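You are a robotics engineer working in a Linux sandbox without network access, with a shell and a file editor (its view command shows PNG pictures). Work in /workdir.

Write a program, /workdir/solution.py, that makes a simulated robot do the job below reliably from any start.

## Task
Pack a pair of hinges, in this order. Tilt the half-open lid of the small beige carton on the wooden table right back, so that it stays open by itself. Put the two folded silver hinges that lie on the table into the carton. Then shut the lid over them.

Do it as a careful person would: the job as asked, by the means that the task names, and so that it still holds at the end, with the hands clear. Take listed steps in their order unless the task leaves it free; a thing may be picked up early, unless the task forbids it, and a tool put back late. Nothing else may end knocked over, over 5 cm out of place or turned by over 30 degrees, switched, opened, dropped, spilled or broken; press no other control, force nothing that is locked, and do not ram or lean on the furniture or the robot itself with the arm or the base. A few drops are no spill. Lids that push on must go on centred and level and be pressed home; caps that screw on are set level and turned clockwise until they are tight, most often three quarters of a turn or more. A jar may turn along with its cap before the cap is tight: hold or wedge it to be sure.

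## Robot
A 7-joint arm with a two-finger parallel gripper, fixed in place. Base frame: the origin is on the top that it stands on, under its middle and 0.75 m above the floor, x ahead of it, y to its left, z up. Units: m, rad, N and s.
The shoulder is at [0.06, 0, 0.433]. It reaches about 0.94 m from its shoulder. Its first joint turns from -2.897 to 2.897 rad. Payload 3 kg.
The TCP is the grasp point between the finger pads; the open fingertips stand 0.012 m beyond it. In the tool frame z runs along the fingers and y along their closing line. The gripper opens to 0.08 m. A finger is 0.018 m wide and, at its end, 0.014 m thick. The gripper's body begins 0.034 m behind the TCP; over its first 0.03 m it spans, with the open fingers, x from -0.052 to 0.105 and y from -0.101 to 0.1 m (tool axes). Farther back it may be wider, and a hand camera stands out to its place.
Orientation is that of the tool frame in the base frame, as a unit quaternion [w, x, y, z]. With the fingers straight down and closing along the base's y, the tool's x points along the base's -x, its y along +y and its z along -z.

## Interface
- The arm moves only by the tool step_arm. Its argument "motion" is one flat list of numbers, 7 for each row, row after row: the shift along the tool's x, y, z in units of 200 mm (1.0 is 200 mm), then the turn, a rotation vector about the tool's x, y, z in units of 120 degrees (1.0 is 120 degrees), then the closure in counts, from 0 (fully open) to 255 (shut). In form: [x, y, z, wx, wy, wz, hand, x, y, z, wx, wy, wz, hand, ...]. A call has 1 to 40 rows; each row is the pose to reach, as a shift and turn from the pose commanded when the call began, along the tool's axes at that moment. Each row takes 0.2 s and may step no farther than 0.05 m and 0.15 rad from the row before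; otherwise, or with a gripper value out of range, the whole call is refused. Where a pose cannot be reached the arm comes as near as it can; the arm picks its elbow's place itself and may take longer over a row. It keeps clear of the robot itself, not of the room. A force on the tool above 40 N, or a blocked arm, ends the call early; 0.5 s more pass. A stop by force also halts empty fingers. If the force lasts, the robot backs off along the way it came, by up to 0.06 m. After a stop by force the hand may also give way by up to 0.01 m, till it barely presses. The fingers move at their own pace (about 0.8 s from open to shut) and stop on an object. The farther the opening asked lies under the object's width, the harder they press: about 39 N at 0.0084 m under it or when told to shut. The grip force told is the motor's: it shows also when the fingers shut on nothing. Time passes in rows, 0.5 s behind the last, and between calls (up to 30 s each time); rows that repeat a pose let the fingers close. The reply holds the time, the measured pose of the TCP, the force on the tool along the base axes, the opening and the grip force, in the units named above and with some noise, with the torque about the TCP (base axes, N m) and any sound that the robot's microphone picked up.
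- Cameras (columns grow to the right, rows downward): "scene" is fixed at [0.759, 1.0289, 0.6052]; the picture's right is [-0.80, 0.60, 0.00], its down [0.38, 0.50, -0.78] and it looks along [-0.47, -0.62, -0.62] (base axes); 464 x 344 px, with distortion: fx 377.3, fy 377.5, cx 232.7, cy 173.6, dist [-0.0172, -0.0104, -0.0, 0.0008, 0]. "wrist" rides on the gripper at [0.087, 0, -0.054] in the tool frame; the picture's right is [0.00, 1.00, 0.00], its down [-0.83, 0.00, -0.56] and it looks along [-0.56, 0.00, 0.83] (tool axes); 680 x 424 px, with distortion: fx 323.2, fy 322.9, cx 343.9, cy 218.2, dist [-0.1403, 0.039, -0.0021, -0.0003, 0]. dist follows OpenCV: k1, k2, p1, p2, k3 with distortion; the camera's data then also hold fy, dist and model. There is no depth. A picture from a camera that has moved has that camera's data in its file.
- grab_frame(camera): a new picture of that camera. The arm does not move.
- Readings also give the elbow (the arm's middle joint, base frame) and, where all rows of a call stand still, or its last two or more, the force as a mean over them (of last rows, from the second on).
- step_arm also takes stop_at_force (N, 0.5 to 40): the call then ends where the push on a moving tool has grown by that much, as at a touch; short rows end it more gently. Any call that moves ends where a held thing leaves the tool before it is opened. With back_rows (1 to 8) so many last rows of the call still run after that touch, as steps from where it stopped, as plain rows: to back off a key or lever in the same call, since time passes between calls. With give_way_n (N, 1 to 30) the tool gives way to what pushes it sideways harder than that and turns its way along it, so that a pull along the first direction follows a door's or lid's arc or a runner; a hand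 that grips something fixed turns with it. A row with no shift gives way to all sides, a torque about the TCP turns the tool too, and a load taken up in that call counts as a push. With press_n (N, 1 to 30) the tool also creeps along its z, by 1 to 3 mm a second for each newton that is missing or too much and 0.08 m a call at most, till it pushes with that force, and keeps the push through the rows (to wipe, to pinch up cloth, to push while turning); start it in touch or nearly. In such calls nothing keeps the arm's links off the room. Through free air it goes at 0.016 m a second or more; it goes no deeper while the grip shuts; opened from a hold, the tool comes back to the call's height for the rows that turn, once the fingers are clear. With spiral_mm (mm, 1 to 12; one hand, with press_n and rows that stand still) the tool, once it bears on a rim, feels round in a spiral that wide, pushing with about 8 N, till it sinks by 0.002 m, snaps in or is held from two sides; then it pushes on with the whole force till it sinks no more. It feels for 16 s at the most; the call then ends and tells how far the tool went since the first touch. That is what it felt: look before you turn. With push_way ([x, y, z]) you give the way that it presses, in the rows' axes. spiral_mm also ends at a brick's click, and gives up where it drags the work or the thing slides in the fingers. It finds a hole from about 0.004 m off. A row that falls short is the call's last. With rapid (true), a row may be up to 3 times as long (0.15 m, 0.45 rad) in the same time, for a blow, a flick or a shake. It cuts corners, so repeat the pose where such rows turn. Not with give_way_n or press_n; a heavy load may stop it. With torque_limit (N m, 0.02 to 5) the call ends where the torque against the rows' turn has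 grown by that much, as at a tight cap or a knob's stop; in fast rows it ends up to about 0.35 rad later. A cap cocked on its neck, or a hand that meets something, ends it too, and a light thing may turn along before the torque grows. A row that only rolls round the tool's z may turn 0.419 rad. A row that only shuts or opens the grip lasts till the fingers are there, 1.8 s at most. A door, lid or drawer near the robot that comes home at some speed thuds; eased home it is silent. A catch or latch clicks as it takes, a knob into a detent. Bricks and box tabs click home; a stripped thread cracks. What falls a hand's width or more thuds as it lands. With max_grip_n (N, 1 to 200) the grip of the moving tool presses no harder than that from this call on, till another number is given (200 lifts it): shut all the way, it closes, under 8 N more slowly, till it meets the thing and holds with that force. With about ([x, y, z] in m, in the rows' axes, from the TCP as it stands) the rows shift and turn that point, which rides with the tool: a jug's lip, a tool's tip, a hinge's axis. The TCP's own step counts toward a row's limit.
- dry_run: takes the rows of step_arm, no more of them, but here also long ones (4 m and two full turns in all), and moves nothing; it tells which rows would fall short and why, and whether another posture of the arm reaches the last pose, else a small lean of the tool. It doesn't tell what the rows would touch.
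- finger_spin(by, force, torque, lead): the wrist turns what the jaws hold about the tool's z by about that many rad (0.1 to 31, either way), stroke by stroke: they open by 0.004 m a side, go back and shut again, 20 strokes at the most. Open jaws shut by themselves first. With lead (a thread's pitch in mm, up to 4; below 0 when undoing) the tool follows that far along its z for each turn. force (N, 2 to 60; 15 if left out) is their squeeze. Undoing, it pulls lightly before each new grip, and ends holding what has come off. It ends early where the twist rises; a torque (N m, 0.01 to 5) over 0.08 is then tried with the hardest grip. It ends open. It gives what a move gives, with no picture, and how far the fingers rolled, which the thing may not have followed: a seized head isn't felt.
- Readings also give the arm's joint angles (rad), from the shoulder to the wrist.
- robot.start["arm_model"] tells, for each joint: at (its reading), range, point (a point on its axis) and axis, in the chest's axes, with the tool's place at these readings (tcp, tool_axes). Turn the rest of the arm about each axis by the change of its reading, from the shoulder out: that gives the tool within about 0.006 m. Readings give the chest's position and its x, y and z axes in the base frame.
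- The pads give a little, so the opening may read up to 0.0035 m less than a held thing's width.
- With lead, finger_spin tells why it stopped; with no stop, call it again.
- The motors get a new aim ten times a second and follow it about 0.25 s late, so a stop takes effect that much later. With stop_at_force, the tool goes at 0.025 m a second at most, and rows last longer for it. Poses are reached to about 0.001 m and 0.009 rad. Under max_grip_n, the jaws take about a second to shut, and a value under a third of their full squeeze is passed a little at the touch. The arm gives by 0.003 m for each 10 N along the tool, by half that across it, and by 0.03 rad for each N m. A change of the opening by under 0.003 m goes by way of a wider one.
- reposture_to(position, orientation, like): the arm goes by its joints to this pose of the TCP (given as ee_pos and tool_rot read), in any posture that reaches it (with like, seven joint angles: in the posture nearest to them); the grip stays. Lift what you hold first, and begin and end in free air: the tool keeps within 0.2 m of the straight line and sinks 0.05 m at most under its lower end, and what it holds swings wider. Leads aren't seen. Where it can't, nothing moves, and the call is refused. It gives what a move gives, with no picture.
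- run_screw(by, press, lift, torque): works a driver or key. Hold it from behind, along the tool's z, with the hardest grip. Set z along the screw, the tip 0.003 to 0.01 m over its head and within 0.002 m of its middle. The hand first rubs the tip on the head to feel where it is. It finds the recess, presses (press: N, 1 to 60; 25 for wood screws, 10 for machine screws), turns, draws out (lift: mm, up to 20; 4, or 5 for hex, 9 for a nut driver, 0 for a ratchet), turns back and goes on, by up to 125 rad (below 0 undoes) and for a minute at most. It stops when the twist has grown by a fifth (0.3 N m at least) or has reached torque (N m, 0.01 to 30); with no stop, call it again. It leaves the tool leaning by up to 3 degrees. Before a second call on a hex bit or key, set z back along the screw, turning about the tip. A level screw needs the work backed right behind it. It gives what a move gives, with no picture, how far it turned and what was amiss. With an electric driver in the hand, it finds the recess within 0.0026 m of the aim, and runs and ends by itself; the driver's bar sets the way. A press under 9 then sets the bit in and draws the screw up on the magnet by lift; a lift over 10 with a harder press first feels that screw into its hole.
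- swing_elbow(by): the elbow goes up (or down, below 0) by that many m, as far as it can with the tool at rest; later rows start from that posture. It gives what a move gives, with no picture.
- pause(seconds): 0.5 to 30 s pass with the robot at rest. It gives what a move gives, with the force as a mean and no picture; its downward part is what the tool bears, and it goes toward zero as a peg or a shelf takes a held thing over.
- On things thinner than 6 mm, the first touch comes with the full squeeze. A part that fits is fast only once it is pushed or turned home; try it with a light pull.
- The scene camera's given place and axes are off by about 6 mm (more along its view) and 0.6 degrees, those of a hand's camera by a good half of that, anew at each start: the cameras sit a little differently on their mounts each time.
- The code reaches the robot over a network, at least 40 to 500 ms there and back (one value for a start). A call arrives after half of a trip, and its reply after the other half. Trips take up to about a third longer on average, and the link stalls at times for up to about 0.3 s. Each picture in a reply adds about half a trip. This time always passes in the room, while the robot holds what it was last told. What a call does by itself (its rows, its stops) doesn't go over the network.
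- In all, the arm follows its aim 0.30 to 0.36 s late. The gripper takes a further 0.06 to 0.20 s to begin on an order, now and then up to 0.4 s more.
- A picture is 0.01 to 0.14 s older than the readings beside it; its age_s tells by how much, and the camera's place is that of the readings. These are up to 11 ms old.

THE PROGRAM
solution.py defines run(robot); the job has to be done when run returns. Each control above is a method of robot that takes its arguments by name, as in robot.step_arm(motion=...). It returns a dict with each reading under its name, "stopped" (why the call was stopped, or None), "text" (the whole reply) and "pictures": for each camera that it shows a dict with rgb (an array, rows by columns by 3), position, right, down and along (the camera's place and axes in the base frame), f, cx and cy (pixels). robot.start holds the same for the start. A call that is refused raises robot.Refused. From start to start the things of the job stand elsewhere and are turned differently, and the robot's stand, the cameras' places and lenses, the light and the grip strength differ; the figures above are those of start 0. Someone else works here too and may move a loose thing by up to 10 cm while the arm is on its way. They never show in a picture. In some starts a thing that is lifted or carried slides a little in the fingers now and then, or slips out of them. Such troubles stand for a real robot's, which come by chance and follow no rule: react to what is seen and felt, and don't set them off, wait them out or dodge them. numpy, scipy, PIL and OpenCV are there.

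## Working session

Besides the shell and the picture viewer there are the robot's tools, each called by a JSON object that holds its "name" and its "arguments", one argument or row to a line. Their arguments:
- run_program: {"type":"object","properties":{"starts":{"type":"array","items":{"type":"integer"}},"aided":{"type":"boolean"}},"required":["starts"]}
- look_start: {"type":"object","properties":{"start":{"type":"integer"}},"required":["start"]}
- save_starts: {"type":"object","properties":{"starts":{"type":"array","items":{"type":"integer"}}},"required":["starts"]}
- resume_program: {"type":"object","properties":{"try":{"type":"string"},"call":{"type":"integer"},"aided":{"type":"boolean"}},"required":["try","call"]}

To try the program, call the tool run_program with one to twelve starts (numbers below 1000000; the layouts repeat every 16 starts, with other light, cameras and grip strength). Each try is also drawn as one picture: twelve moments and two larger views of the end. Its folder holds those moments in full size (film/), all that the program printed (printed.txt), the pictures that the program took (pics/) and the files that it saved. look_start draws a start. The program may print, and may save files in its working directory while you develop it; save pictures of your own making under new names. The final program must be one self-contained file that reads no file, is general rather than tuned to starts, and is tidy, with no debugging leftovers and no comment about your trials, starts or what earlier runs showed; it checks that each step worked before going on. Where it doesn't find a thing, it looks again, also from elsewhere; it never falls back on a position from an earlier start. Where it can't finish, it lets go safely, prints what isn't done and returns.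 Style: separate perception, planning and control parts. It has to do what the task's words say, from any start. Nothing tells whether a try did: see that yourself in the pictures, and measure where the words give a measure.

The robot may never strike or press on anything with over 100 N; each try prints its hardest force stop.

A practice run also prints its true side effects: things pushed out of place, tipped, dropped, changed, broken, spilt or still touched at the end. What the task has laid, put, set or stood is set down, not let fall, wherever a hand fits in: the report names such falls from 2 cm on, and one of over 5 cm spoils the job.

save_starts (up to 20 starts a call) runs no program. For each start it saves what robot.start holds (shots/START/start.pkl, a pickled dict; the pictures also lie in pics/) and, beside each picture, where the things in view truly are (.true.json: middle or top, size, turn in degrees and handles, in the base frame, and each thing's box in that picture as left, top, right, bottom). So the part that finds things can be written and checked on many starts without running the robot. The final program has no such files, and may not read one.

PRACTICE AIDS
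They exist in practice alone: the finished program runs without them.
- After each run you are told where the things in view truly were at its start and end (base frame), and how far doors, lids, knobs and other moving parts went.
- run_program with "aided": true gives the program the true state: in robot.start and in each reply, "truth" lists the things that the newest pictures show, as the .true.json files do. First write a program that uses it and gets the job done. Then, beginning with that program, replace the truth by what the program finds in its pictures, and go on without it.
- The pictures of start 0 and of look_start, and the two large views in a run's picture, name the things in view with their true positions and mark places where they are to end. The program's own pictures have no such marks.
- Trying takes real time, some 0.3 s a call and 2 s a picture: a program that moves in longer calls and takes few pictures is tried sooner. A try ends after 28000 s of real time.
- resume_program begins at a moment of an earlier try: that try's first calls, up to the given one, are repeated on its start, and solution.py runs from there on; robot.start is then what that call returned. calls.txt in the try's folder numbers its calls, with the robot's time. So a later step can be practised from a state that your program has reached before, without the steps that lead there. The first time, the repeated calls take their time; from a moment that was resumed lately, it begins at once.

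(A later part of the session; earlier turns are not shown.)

```bash
cd /workdir; ls; ls runs | tail -20; wc -l src/*; cat src/0_head.py src/1_perception.py
```

```text
dev
pics
runs
shots
solution.py
src
start0
045_start90009
045_start90012
045_start90013
045_start90015
045_start90025
046_start80009
047_start100000
047_start100001
047_start100002
047_start100003
047_start100004
047_start100005
047_start100006
047_start100008
047_start100009
047_start100011
047_start100012
047_start100015
048_start100005
049_start100011
  246 src/0_head.py
  380 src/1_perception.py
  413 src/2_plan.py
  139 src/3_ctl.py
  444 src/4_job.py
 1622 total
"""Pack two folded hinges: open the carton's lid, lay the hinges in, shut the lid.

The file has five parts: shapes, perception, planning, control and the job itself.
Lengths are in metres and angles in radians, in the robot's base frame; the table is z = 0.
"""
from contextlib import suppress
from copy import copy
from dataclasses import astuple, dataclass, replace
from functools import cache
from itertools import combinations, pairwise, product

import cv2
import numpy as np
from scipy.optimize import least_squares, minimize
from scipy.spatial.transform import Rotation

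rad = np.radians
UP = np.array([0.0, 0.0, 1.0])
SHOULDER = np.array([0.06, 0.0, 0.433])


class Trouble(Exception):
    """A step that cannot be finished."""


# ======================================================================================
# Shapes
# ======================================================================================

HINGE_HALF = np.array([0.0375, 0.0104, 0.0026])
LEAF_LENGTH, KNUCKLE = 0.0194, 0.0026
CARTON_HALF_LENGTH, CARTON_HALF_WIDTH, CARTON_HEIGHT, CARD = 0.0475, 0.017, 0.027, 0.0015
LID_LENGTH, LID_STOP = 0.035, rad(150)
FLAP_RADIUS, FLAP_DEPTH, FLAP_HALF_LENGTH = 0.0322, 0.0082, 0.0427

FINGER_TIP, FINGER_HALF_WIDTH, FINGER_THICKNESS, MAX_OPENING = 0.012, 0.009, 0.014, 0.08
CAMERA_PLACE, CAMERA_SLANT = np.array([0.087, 0.0, -0.054]), rad(34.3)


def level(angle):
    """The level unit vector that points at this angle."""
    return np.array([np.cos(angle), np.sin(angle), 0.0])


def bearing(vector):
    return float(np.arctan2(vector[1], vector[0]))


def turn(rotation_vector):
    return cv2.Rodrigues(np.asarray(rotation_vector, float))[0]


def turn_between(first, second):
    """The rotation vector from one set of axes to another, along the first."""
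    return Rotation.from_matrix(first.T @ second).as_rotvec()


def gap(first, second):
    """The distance between two places, seen from above."""
    return float(np.hypot(first[0] - second[0], first[1] - second[1]))


@dataclass(frozen=True)
class Pose:
    """A place and three axes (the columns of a rotation matrix)."""
    place: np.ndarray
    axes: np.ndarray

    def outer(self, points):
        return self.place + np.asarray(points) @ self.axes.T

    def inner(self, points):
        return (np.asarray(points) - self.place) @ self.axes

    def shifted(self, shift):
        return Pose(self.place + shift, self.axes)

    def backed(self, distance):
        return self.shifted(-distance * self.axes[:, 2])

    def carrying(self, pose):
        return Pose(self.outer(pose.place), self.axes @ pose.axes)

    def holding(self, pose):
        return Pose(self.inner(pose.place), self.axes.T @ pose.axes)


CORNERS = np.array([[x, y, z] for x in (-1, 1) for y in (-1, 1) for z in (-1, 1)], float)
EDGES = np.array([(i, i | bit) for i in range(8) for bit in (1, 2, 4) if not i & bit])


@cache
def edge_points(half):
    """Points 3 mm apart along all twelve edges of a box."""
    return np.vstack([np.linspace(a, b, 2 + int(np.linalg.norm(b - a) / 0.003)) for a, b in (CORNERS * half)[EDGES]])


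@dataclass(frozen=True)
class Box:
    pose: Pose
    half: np.ndarray

    @staticmethod
    def spanning(frame, low, high):
        low, high = np.array(low, float), np.array(high, float)
        return Box(Pose(frame.outer((low + high) / 2), frame.axes), np.abs(high - low) / 2)

    def grown(self, margin):
        return Box(self.pose, np.maximum(self.half + margin, 0))

    def corners(self):
        return self.pose.outer(CORNERS * self.half)

    def outline(self):
        return self.pose.outer(edge_points(tuple(self.half.round(5))))

    def distance(self, points):
        """Signed distances of points from the box."""
        beyond = np.abs(self.pose.inner(points)) - self.half
        return np.linalg.norm(np.maximum(beyond, 0), axis=-1) + np.minimum(beyond.max(-1), 0)


BASE = Pose(np.zeros(3), np.eye(3))
STAND = Box.spanning(BASE, [-0.25, -0.125, 0.06], [0.15, 0.212, 0.105])


def level_pose(x, y, z, yaw):
    return Pose(np.array([x, y, z]), turn(UP * yaw))


def hinge_box(pose):
    """A folded hinge: its x runs along the knuckle, its z through the leaves."""
    return Box(pose, HINGE_HALF)


def finger_boxes(tool, opening):
    steps = [(FINGER_TIP, -0.007, FINGER_THICKNESS), (-0.007, -0.02, 0.022), (-0.02, -0.034, 0.028)]
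    return [Box.spanning(tool, [-FINGER_HALF_WIDTH, side * opening / 2, front],
                         [FINGER_HALF_WIDTH, side * (opening / 2 + thickness), back])
            for front, back, thickness in steps for side in (-1, 1)]


def finger_shades(tool, opening):
    """Boxes that cover all that the hand's camera sees of the fingers and their links."""
    links = [Box.spanning(tool, [-0.012, side * (opening / 2 + inner), front],
                          [0.013, side * (opening / 2 + outer), back])
             for inner, outer, front, back in ((0.002, 0.03, -0.008, -0.02), (0.005, 0.05, -0.018, -0.04))
             for side in (-1, 1)]
    return [box.grown(0.0012) for box in finger_boxes(tool, opening)] + links


def palm_boxes(tool):
    return [Box.spanning(tool, [-0.052, -0.045, -0.2], [0.045, 0.045, -0.034]),
            Box.spanning(tool, [-0.033, -0.103, -0.1], [0.033, 0.103, -0.034]),
            Box.spanning(tool, [0.03, -0.028, -0.11], [0.112, 0.028, -0.034])]


@dataclass(frozen=True)
class Hinge:
    """A hinge at rest, with its x along the knuckle. Its leaves gape by an angle, and it lies on
    one of them or stands on both like a roof."""
    x: float
    y: float
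    yaw: float
    gape: float = 0.0
    roof: bool = False

    @property
    def place(self):
        return np.array([self.x, self.y, 0.0])

    @property
    def frame(self):
        return level_pose(self.x, self.y, KNUCKLE, self.yaw)

    @property
    def folded(self):
        return self.gape < rad(14) and not self.roof

    @property
    def spread(self):
        """No leaf stands up for a finger to get behind it."""
        return self.roof or self.gape > rad(160)

    def _leaves(self, knuckle):
        first, (a, b, _) = (-(np.pi + self.gape) / 2 if self.roof else 0.0), HINGE_HALF
        return [Box.spanning(Pose(knuckle.place, knuckle.axes @ turn([angle, 0, 0])),
                             [-a, LEAF_LENGTH - 2 * b, 0], [a, LEAF_LENGTH, side * KNUCKLE])
                for angle, side in ((first, -1), (first + self.gape, 1))]

    def knuckle_frame(self):
        corners = np.vstack([leaf.corners() for leaf in self._leaves(BASE)])
        low, high = corners.min(0), corners.max(0)
        return self.frame.carrying(Pose(np.array([0, -(low[1] + high[1]) / 2, -low[2] - KNUCKLE]), BASE.axes))

    def boxes(self):
        return self._leaves(self.knuckle_frame()) if self.gape or self.roof else [hinge_box(self.frame)]


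@dataclass(frozen=True)
class Carton:
    """The carton: its x runs along the lid's fold and its y from the fold to the front."""
    x: float
    y: float
    yaw: float
    lid: float

    @property
    def frame(self):
        return level_pose(self.x, self.y, 0.0, self.yaw)

    @property
    def place(self):
        return np.array([self.x, self.y, 0.0])

    def shifted(self, shift):
        return replace(self, x=self.x + shift[0], y=self.y + shift[1])

    def lid_frame(self, angle=None):
        """At the fold: y runs out along the lid and z through its printed face."""
        fold = np.array([0.0, -CARTON_HALF_WIDTH, CARTON_HEIGHT])
        return self.frame.carrying(Pose(fold, turn([self.lid if angle is None else angle, 0, 0])))

    def body_box(self):
        a, b = CARTON_HALF_LENGTH, CARTON_HALF_WIDTH
        return Box.spanning(self.frame, [-a, -b, 0], [a, b, CARTON_HEIGHT])

    def holds(self, hinge):
        return self.body_box().distance(hinge.frame.place) <= 0

    def mouth(self):
        a, b = CARTON_HALF_LENGTH - CARD, CARTON_HALF_WIDTH - CARD
        return Box.spanning(self.frame, [-a, -b, CARTON_HEIGHT], [a, b, CARTON_HEIGHT])

    def lid_boxes(self):
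        lid, a, f = self.lid_frame(), CARTON_HALF_LENGTH, FLAP_HALF_LENGTH
        return [Box.spanning(lid, [-a, 0, -CARD / 2], [a, LID_LENGTH, CARD / 2]),
                Box.spanning(lid, [-f, FLAP_RADIUS - CARD / 2, -FLAP_DEPTH], [f, FLAP_RADIUS + CARD / 2, 0])]

    def boxes(self):
        return [self.body_box()] + self.lid_boxes()

    def overhang(self):
        """The room under the open lid, out of which nothing can be lifted."""
        a, b = CARTON_HALF_LENGTH, CARTON_HALF_WIDTH
        return Box.spanning(self.frame, [-a, -b + LID_LENGTH * np.cos(self.lid), 0], [a, -b, CARTON_HEIGHT + 0.008])


# ======================================================================================
# Perception
# ======================================================================================

@dataclass(frozen=True)
class Tint:
    """A mix of log red, green and blue that doesn't change with the light's strength, and by how
    much the thing stands out from the wooden table in it."""
    mix: tuple
    contrast: float


STEEL = Tint((-1.0, 0.0, 1.0), 0.2)
SLOPING_STEEL = Tint(STEEL.mix, 0.11)
BEIGE = Tint((-0.56, 1.0, -0.44), 0.044)
PEN_WIDTH = 0.6
FALL_REACH = 0.2
MOUNT_SPREAD = np.array([0.003, 0.003, 0.003, 0.006, 0.006, 0.006, 0.006])


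class View:
    """A picture without its lens distortion, and the place that it was taken from."""

    def __init__(self, picture):
        rgb, pad = np.asarray(picture["rgb"], np.float32), 40
        self.given_focal = np.array([picture["f"], picture.get("fy", picture["f"])], float)
        self.middle = np.array([picture["cx"], picture["cy"]], float) + pad
        lens = np.array([[self.given_focal[0], 0, picture["cx"]], [0, self.given_focal[1], picture["cy"]], [0, 0, 1]])
        padded = lens + np.array([[0, 0, pad], [0, 0, pad], [0, 0, 0]])
        maps = cv2.initUndistortRectifyMap(lens, np.array(picture.get("dist", np.zeros(5)), float), None, padded,
                                           (rgb.shape[1] + 2 * pad, rgb.shape[0] + 2 * pad), cv2.CV_32FC1)
        self.colour = cv2.remap(np.log(cv2.GaussianBlur(rgb, (0, 0), 0.8) + 8), *maps, cv2.INTER_LINEAR,
                                borderMode=cv2.BORDER_REPLICATE)
        self.seen = cv2.remap(np.ones(rgb.shape[:2], np.float32), *maps, cv2.INTER_LINEAR) > 0.99
        axes = np.column_stack([picture["right"], picture["down"], picture["along"]])
        self.given = Pose(np.array(picture["position"], float), Rotation.from_matrix(axes).as_matrix())
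        self.correct(np.zeros(7))

    def correct(self, mount):
        """Allow for how the camera sits: a shift, a turn and a change of its focal length."""
        self.eye = self.given.carrying(Pose(mount[:3], turn(mount[3:6])))
        self.focal = self.given_focal * (1 + mount[6])

    def project(self, points):
        local = self.eye.inner(points)
        return self.middle + self.focal * local[..., :2] / np.maximum(local[..., 2:], 0.005)

    def on_table(self, pixels):
        rays = np.column_stack([(pixels - self.middle) / self.focal, np.ones(len(pixels))]) @ self.eye.axes.T
        return self.eye.place - rays * self.eye.place[2] / rays[:, 2:]

    def silhouette(self, boxes, window=None):
        """How much of each pixel of the window the boxes cover."""
        rows, columns = window or (slice(0, self.seen.shape[0]), slice(0, self.seen.shape[1]))
        mask = np.zeros((rows.stop - rows.start, columns.stop - columns.start), np.uint8)
        for box in boxes:
            pixels = self.project(box.corners()) - (columns.start, rows.start)
            cv2.fillConvexPoly(mask, cv2.convexHull(np.round(pixels * 16).astype(np.int32)), 255, cv2.LINE_AA, 4)
        return mask.astype(np.float32) / 255

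    def without(self, boxes):
        """This view with what the boxes cover taken as not seen."""
        view = copy(self)
        view.seen = self.seen & (self.silhouette(boxes) == 0)
        return view

    def shows(self, boxes, share):
        """Whether more than this share of the boxes is seen."""
        inside = self.silhouette(boxes)
        return np.vdot(inside, self.seen) > share * inside.sum()

    def tint(self, tint):
        return self.colour @ np.array(tint.mix, np.float32)

    def contours(self):
        shade = self.colour.mean(-1)
        slope = np.hypot(cv2.Sobel(shade, cv2.CV_32F, 1, 0), cv2.Sobel(shade, cv2.CV_32F, 0, 1))
        return cv2.GaussianBlur(np.minimum(slope, 0.5), (0, 0), 1.5)

    def sample(self, image, points):
        """The image's values at a grid of points."""
        return cv2.remap(image, self.project(points).astype(np.float32), None, cv2.INTER_LINEAR)

    def from_above(self, image, centre, reach, pitch):
        """The image laid out on the table's plane, which of it was seen, and where each pixel lies."""
        line = np.arange(-reach, reach, pitch)
        places = np.stack([*np.meshgrid(centre[0] + line, centre[1] + line), np.zeros((len(line),) * 2)], -1)
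        return self.sample(image, places), self.sample(self.seen.astype(np.float32), places) > 0.99, places


def grain_matches(first, second, search, half=20):
    """Pairs of places at which two plans of the table show the same patch of grain."""
    (a, seen_a, places), (b, seen_b, _) = first, second
    border, pitch, pairs = half + search, places[0, 1, 0] - places[0, 0, 0], []
    for row, column in product(range(border, len(a) - border, 24), repeat=2):
        patch = np.s_[row - half:row + half + 1, column - half:column + half + 1]
        if seen_a[patch].all() and seen_b[patch].all():
            around = b[row - border:row + border + 1, column - border:column + border + 1]
            likeness = cv2.matchTemplate(around, a[patch], cv2.TM_CCOEFF_NORMED)
            _, best, _, (x, y) = cv2.minMaxLoc(likeness)
            if best > 0.7 and 0 < min(x, y) and max(x, y) < 2 * search:
                low, high = likeness[[y, y - 1], [x - 1, x]], likeness[[y, y + 1], [x + 1, x]]
                shift = np.array([x, y]) - search + (low - high) / (2 * (low + high - 2 * best) - 1e-9)
                pairs.append((places[row, column], places[row, column] + pitch * np.append(shift, 0)))
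    return np.array(pairs).reshape(-1, 2, 3)


def mount_error(views, centre):
    """How the hand's camera really sits: so that the table's grain lies alike in all views.
    Returns None if too little of the grain comes to agree."""
    def plan(view):
        shade, seen, places = view.from_above(view.colour.mean(-1), centre, 0.2, 0.0007)
        grain = cv2.GaussianBlur(shade, (0, 0), 1.0) - cv2.GaussianBlur(shade, (0, 0), 6)
        return np.clip(grain, -0.08, 0.08), seen, places

    def misfits(mount, matches):
        for view in views:
            view.correct(mount)
        apart = [(a.on_table(in_a) - b.on_table(in_b))[:, :2].ravel() for a, b, in_a, in_b in matches]
        return np.concatenate([1000 * part for part in apart] + [0.2 * mount / MOUNT_SPREAD])

    mount = np.zeros(7)
    for search, scatter in ((20, 1.0), (5, 0.3)):
        misfits(mount, [])
        matches = []
        for (a, plan_a), (b, plan_b) in combinations([(view, plan(view)) for view in views], 2):
            pairs = grain_matches(plan_a, plan_b, search)
            matches.append((a, b, a.project(pairs[:, 0]), b.project(pairs[:, 1])))
        mount = least_squares(misfits, mount, args=(matches,), loss="cauchy", f_scale=scatter, x_scale=0.003).x
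    apart = np.hypot(*misfits(mount, matches)[:-len(mount)].reshape(-1, 2).T)
    return mount if (apart < 1.2).sum() > max(100, len(apart) / 2) else None


class Patch:
    """The part of a view round a thing, with each pixel's evidence for it from -1 to 1."""

    def __init__(self, view, tint, boxes, margin):
        grown = [box.grown(margin) for box in boxes]
        pixels = view.project(np.vstack([box.corners() for box in grown]))
        size = np.array(view.seen.shape[::-1])
        low = np.clip(pixels.min(0), 0, size - 1).astype(int)
        high = np.clip(pixels.max(0), low + 1, size).astype(int)
        self.view, self.window = view, np.s_[low[1]:high[1], low[0]:high[0]]
        self.seen = view.seen[self.window]
        values = view.tint(tint)[self.window]
        around = self.seen & (view.silhouette([box.grown(0.003) for box in boxes], self.window) == 0)
        self.table = np.median(values[around]) if around.any() else values.max()
        self.evidence = np.clip(4 * (values - self.table) / tint.contrast - 2, -1, 1).astype(np.float32) * self.seen
        self.pitch = view.eye.inner(boxes[0].pose.place)[2] / view.focal[0]

    def ignoring(self, other):
        """Leave out the pixels that speak for another thing."""
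        self.seen = self.seen & (cv2.blur(other.evidence, (3, 3)) < 0.5)
        self.evidence *= self.seen
        return self

    def score(self, boxes):
        """The area that speaks for the boxes, less the area that speaks against them."""
        drawn = [box.grown(-PEN_WIDTH * self.pitch) for box in boxes]
        return float(np.vdot(self.view.silhouette(drawn, self.window), self.evidence)) * self.pitch ** 2

    def agreement(self, boxes, holes=()):
        """From 0 to 1: how well the thing fills the boxes' outline, but for the holes, and stops at it."""
        inside = self.view.silhouette(boxes, self.window) > 0.5
        near = self.view.silhouette([box.grown(0.005) for box in boxes], self.window) > 0.5
        counted = self.seen & (self.view.silhouette(holes, self.window) < 0.5)
        found = counted & (self.evidence > 0)
        if (inside & self.seen).sum() < 0.3 * self.view.silhouette(boxes).sum() or (inside & counted).sum() < 20:
            return 0.0
        return (inside & found).sum() / ((inside & counted) | (near & found)).sum()


def descend(cost, start, size, tries):
    simplex = np.vstack([start, start + size * np.eye(len(start))])
    return minimize(cost, start, method="Nelder-Mead",
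                    options=dict(initial_simplex=simplex, xatol=0.02, fatol=np.inf, maxfev=tries))


def best_fit(patches, shape, starts, steps):
    """The numbers for which shape(numbers) gives the boxes that fit the patches best, and their score."""
    def cost(scaled):
        boxes = shape(scaled * steps)
        return -sum(patch.score(boxes) for patch in patches)

    steps = np.array(steps)
    best = min((descend(cost, np.array(start) / steps, 1.0, 120) for start in starts), key=lambda fit: fit.fun)
    best = descend(cost, descend(cost, best.x, -0.5, 200).x, 0.2, 200)
    return best.x * steps, -best.fun


def blobs(view, tint, lengths, widths, least_filled):
    """(x, y, yaw) of the oblong spots of this tint, as if they lay on the table; the boldest first."""
    pitch = 0.002
    centre = view.on_table(view.middle[None])[0]
    values, seen, places = view.from_above(view.tint(tint), centre, min(0.8, 1.4 * view.eye.place[2]), pitch)
    if not seen.any():
        return []
    values = cv2.GaussianBlur(np.where(seen, values, np.median(values[seen])), (0, 0), 1.2)
    disc = cv2.getStructuringElement(cv2.MORPH_ELLIPSE, (int(widths[1] / pitch) | 1,) * 2)
    ground = cv2.morphologyEx(cv2.GaussianBlur(values, (0, 0), 2.5), cv2.MORPH_OPEN, disc)
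    bold = (values - ground) / tint.contrast
    spots = []
    for threshold in (0.55, 0.8):
        mask = cv2.morphologyEx((bold > threshold).astype(np.uint8), cv2.MORPH_OPEN, np.ones((4, 4), np.uint8))
        for contour in cv2.findContours(mask, cv2.RETR_EXTERNAL, cv2.CHAIN_APPROX_SIMPLE)[0]:
            middle, sides, angle = cv2.minAreaRect(contour)
            width, length = pitch * (np.sort(sides) + 1)
            filled = cv2.contourArea(contour) / max(1.0, sides[0] * sides[1])
            place = places[0, 0, :2] + pitch * np.array(middle)
            if (lengths[0] < length < lengths[1] and widths[0] < width < widths[1] and filled > least_filled
                    and gap(place, SHOULDER) < 1.05 and all(gap(place, spot[1:]) > 0.015 for spot in spots)):
                spots.append((-filled, *place, rad(angle + (90 if sides[0] < sides[1] else 0))))
    return [spot[1:] for spot in sorted(spots)]


def fit_carton(views, guesses, lid_known=False):
    """The carton near one of the guesses that fits the views best, and its worst agreement."""
    def carton(numbers):
        return Carton(*numbers[:3], guesses[0].lid if lid_known else np.clip(numbers[3], 0, LID_STOP + rad(4)))

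    count = 3 if lid_known else 4
    around = guesses[0].boxes()
    patches = [Patch(view, BEIGE, around, 0.035).ignoring(Patch(view, STEEL, around, 0.035)) for view in views]
    numbers, _ = best_fit(patches, lambda numbers: carton(numbers).boxes(),
                          [astuple(guess)[:count] for guess in guesses], [0.004, 0.004, 0.06, 0.15][:count])
    best = carton(numbers)
    holes = [] if rad(20) < best.lid < rad(100) else [best.mouth()]
    return best, min(patch.agreement(best.boxes(), holes) for patch in patches)


def carton_guesses(x, y, yaw, lids=(rad(65), rad(10), rad(140))):
    """Either side of a spot may be the front, and of an open carton the spot may be the lid alone."""
    return [Carton(x, y, yaw + flip, lid).shifted(shift * level(yaw + flip + np.pi / 2))
            for lid in lids for shift in ((0.015, 0.032) if lid > np.pi / 2 else (0.0,)) for flip in (0, np.pi)]


def carton_spots(view):
    """A hinge in the carton takes a bite out of its spot. Dark green has the same tint but isn't pale."""
    def is_pale(spot):
        inside = view.seen & (view.silhouette([Carton(*spot, 0.0).body_box()]) > 0.5)
        return inside.any() and np.percentile(shade[inside], 90) > np.median(shade[view.seen]) - 0.15

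    shade = view.colour.mean(-1)
    return list(filter(is_pale, blobs(view, BEIGE, (0.075, 0.15), (0.024, 0.095), 0.4)))


def hinge_spots(view, tint):
    return blobs(view, tint, (0.055, 0.105), (0.012, 0.055), 0.6)


def fit_hinge(views, guess, may_gape=False, tint=STEEL):
    """The hinge near the guess that fits the views best, and its worst agreement."""
    patches = [Patch(view, tint, guess.boxes(), 0.022) for view in views]
    start, steps = [guess.x, guess.y, guess.yaw], [0.003, 0.003, 0.06]
    start, score = best_fit(patches, lambda numbers: Hinge(*numbers).boxes(), [start], steps)
    fits = [(1.02 * score, Hinge(*start))]
    for roof, flips in ((False, (0, np.pi)), (True, (0,))) if may_gape else ():
        def hinge(numbers):
            return Hinge(*numbers[:3], np.clip(numbers[3], 0, np.pi), roof)

        starts = [[*start[:2], start[2] + flip, gape] for flip in flips for gape in rad([35, 90, 150])]
        numbers, score = best_fit(patches, lambda numbers: hinge(numbers).boxes(), starts, steps + [0.3])
        fits.append((score, hinge(numbers)))
    best = max(fits, key=lambda fit: fit[0])[1]
    return best, min(patch.agreement(best.boxes()) for patch in patches)


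def carton_in(views, last, lid_known):
    """The carton where it last was or else anywhere in the views, or None."""
    lids = [last.lid] if lid_known else [last.lid, *rad([5, 65, 110, 145])]
    best, agreement = fit_carton(views, [replace(last, lid=lid) for lid in lids], lid_known)
    if agreement < 0.85:
        for spot in [spot for spot in carton_spots(views[-1]) if gap(spot, last.place) < 0.2][:3]:
            other, other_agreement = fit_carton(views, carton_guesses(*spot, lids), lid_known)
            if other_agreement > agreement + 0.03:
                best, agreement = other, other_agreement
    return best if agreement > 0.62 else None


def fit_fallen_hinge(views, guess):
    """A fall may have spread the leaves, and a sloping leaf mirrors the table and looks dull."""
    bright = fit_hinge(views, guess, may_gape=True)
    if bright[1] > 0.85:
        return bright
    return max(bright, fit_hinge(views, guess, may_gape=True, tint=SLOPING_STEEL), key=lambda fit: fit[1])


def hinges_in(view, fall=None, least=0.8):
    """The hinges in a view, the likeliest first. Near the place of a fall they needn't look folded."""
    fits = [fit_hinge([view], Hinge(*spot)) for spot in hinge_spots(view, STEEL)[:10]]
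    hinges = [hinge for hinge, agreement in sorted(fits, key=lambda fit: -fit[1]) if agreement > least]
    for tint in (SLOPING_STEEL, STEEL) if fall is not None else ():
        for spot in hinge_spots(view, tint):
            if gap(spot, fall) < FALL_REACH and all(gap(spot, hinge.place) > 0.015 for hinge in hinges):
                hinge, agreement = fit_hinge([view], Hinge(*spot), tint=tint)
                hinges += [hinge] if agreement > 0.55 else []
    return hinges


def hinges_on_table(views, fall):
    """The hinges that two views from different sides show in the same places. What lies lower or
    higher than the table seems to shift between them."""
    first, second = (hinges_in(view, fall, 0.82) for view in views)
    return [hinge for hinge in second if any(gap(hinge.place, other.place) < 0.014 for other in first)]


def carton_on_table(views):
    """The carton that two views from different sides show in the same place, or None."""
    first, second = (carton_spots(view) for view in views)
    spots = [spot for spot in second if any(gap(spot, other) < 0.05 for other in first)]
    carton, agreement = max((fit_carton(views, carton_guesses(*spot)) for spot in spots[:3]),
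                            key=lambda fit: fit[1], default=(None, 0.0))
    return carton if agreement > 0.66 else None


def pattern_of(values):
    """A grid of values as a unit vector, with less weight on lines that run all along its rows."""
    values = values - values.mean(1, keepdims=True) / 2 - values.mean() / 2
    return values / (np.linalg.norm(values) + 1e-9)


class Markings:
    """The holes, joints and rim of a hinge in the fingers, by which it is followed while it is carried."""

    def __init__(self, view, tool, held):
        self.held = self.latest = held
        self.heel = held.outer([FINGER_HALF_WIDTH - HINGE_HALF[0], 0, 0])
        along, across = np.meshgrid(np.arange(-0.016, 0.0385, 0.0006), np.arange(-0.0115, 0.0116, 0.0006))
        self.points = np.stack([along, across, np.full_like(along, -KNUCKLE)], -1)
        self.pattern = self._read(view.contours(), view, tool, np.zeros(5))

    def _slid(self, numbers):
        rotation = turn([0, *numbers[3:]])
        return Pose(self.heel + numbers[:3] + rotation @ (self.held.place - self.heel), rotation @ self.held.axes)

    def _read(self, contours, view, tool, numbers):
        return pattern_of(view.sample(contours, tool.carrying(self._slid(numbers)).outer(self.points)))

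    def follow(self, view, tool):
        """Where the hinge now sits in the tool's frame, slid along the pads or tipped about its heel.
        A poor likeness, as in the carton's shade, tells nothing new."""
        contours, steps = view.contours(), np.array([0.002, 0.0007, 0.002, 0.05, 0.015])

        def cost(scaled):
            likeness = np.vdot(self._read(contours, view, tool, scaled * steps), self.pattern)
            return 0.004 * np.linalg.norm(scaled) - likeness

        grid = [np.array([x, 0, z, pitch, 0.0]) for x in range(-6, 7) for z in (-2, 0, 2) for pitch in range(-16, 5)]
        best = min((descend(cost, start, 0.7, 300) for start in sorted(grid, key=cost)[:6]), key=lambda fit: fit.fun)
        if -best.fun > 0.62:
            self.latest = self._slid(best.x * steps)
        return self.latest


def steel_on(view, carton):
    """How many square metres of steel show through the carton's mouth, and how many on the lid or over the rim."""
    patch = Patch(view, STEEL, carton.boxes(), 0.02)
    mouth = view.silhouette([carton.mouth().grown(0.0005)], patch.window) > 0.5
    collar = carton.mouth().grown(np.array([0.012, 0.012, 0.0]))
    rest = (view.silhouette(carton.boxes() + [collar], patch.window) > 0.5) & ~mouth
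    steel = cv2.morphologyEx((patch.evidence > 0).astype(np.uint8), cv2.MORPH_OPEN, np.ones((3, 3), np.uint8)) > 0
    return (steel & mouth).sum() * patch.pitch ** 2, (steel & rest).sum() * patch.pitch ** 2


def bare_table(view, hinge):
    """A test of whether a box lies over bare table, as the view shows it round the hinge."""
    bare = view.seen.copy()
    for tint, most in ((STEEL, 0.4), (BEIGE, 0.85)):
        excess = cv2.GaussianBlur(view.tint(tint), (0, 0), 2) - Patch(view, tint, hinge.boxes(), 0.02).table
        bare &= (-0.9 < excess / tint.contrast) & (excess / tint.contrast < most)
    bare |= view.silhouette([box.grown(0.004) for box in hinge.boxes()]) > 0

    def is_bare(box):
        corners = view.project(box.corners())
        in_view = (corners > 0).all() and (corners < bare.shape[::-1]).all()
        return in_view and bare[view.silhouette([box]) > 0].mean() > 0.97

    return is_bare
```

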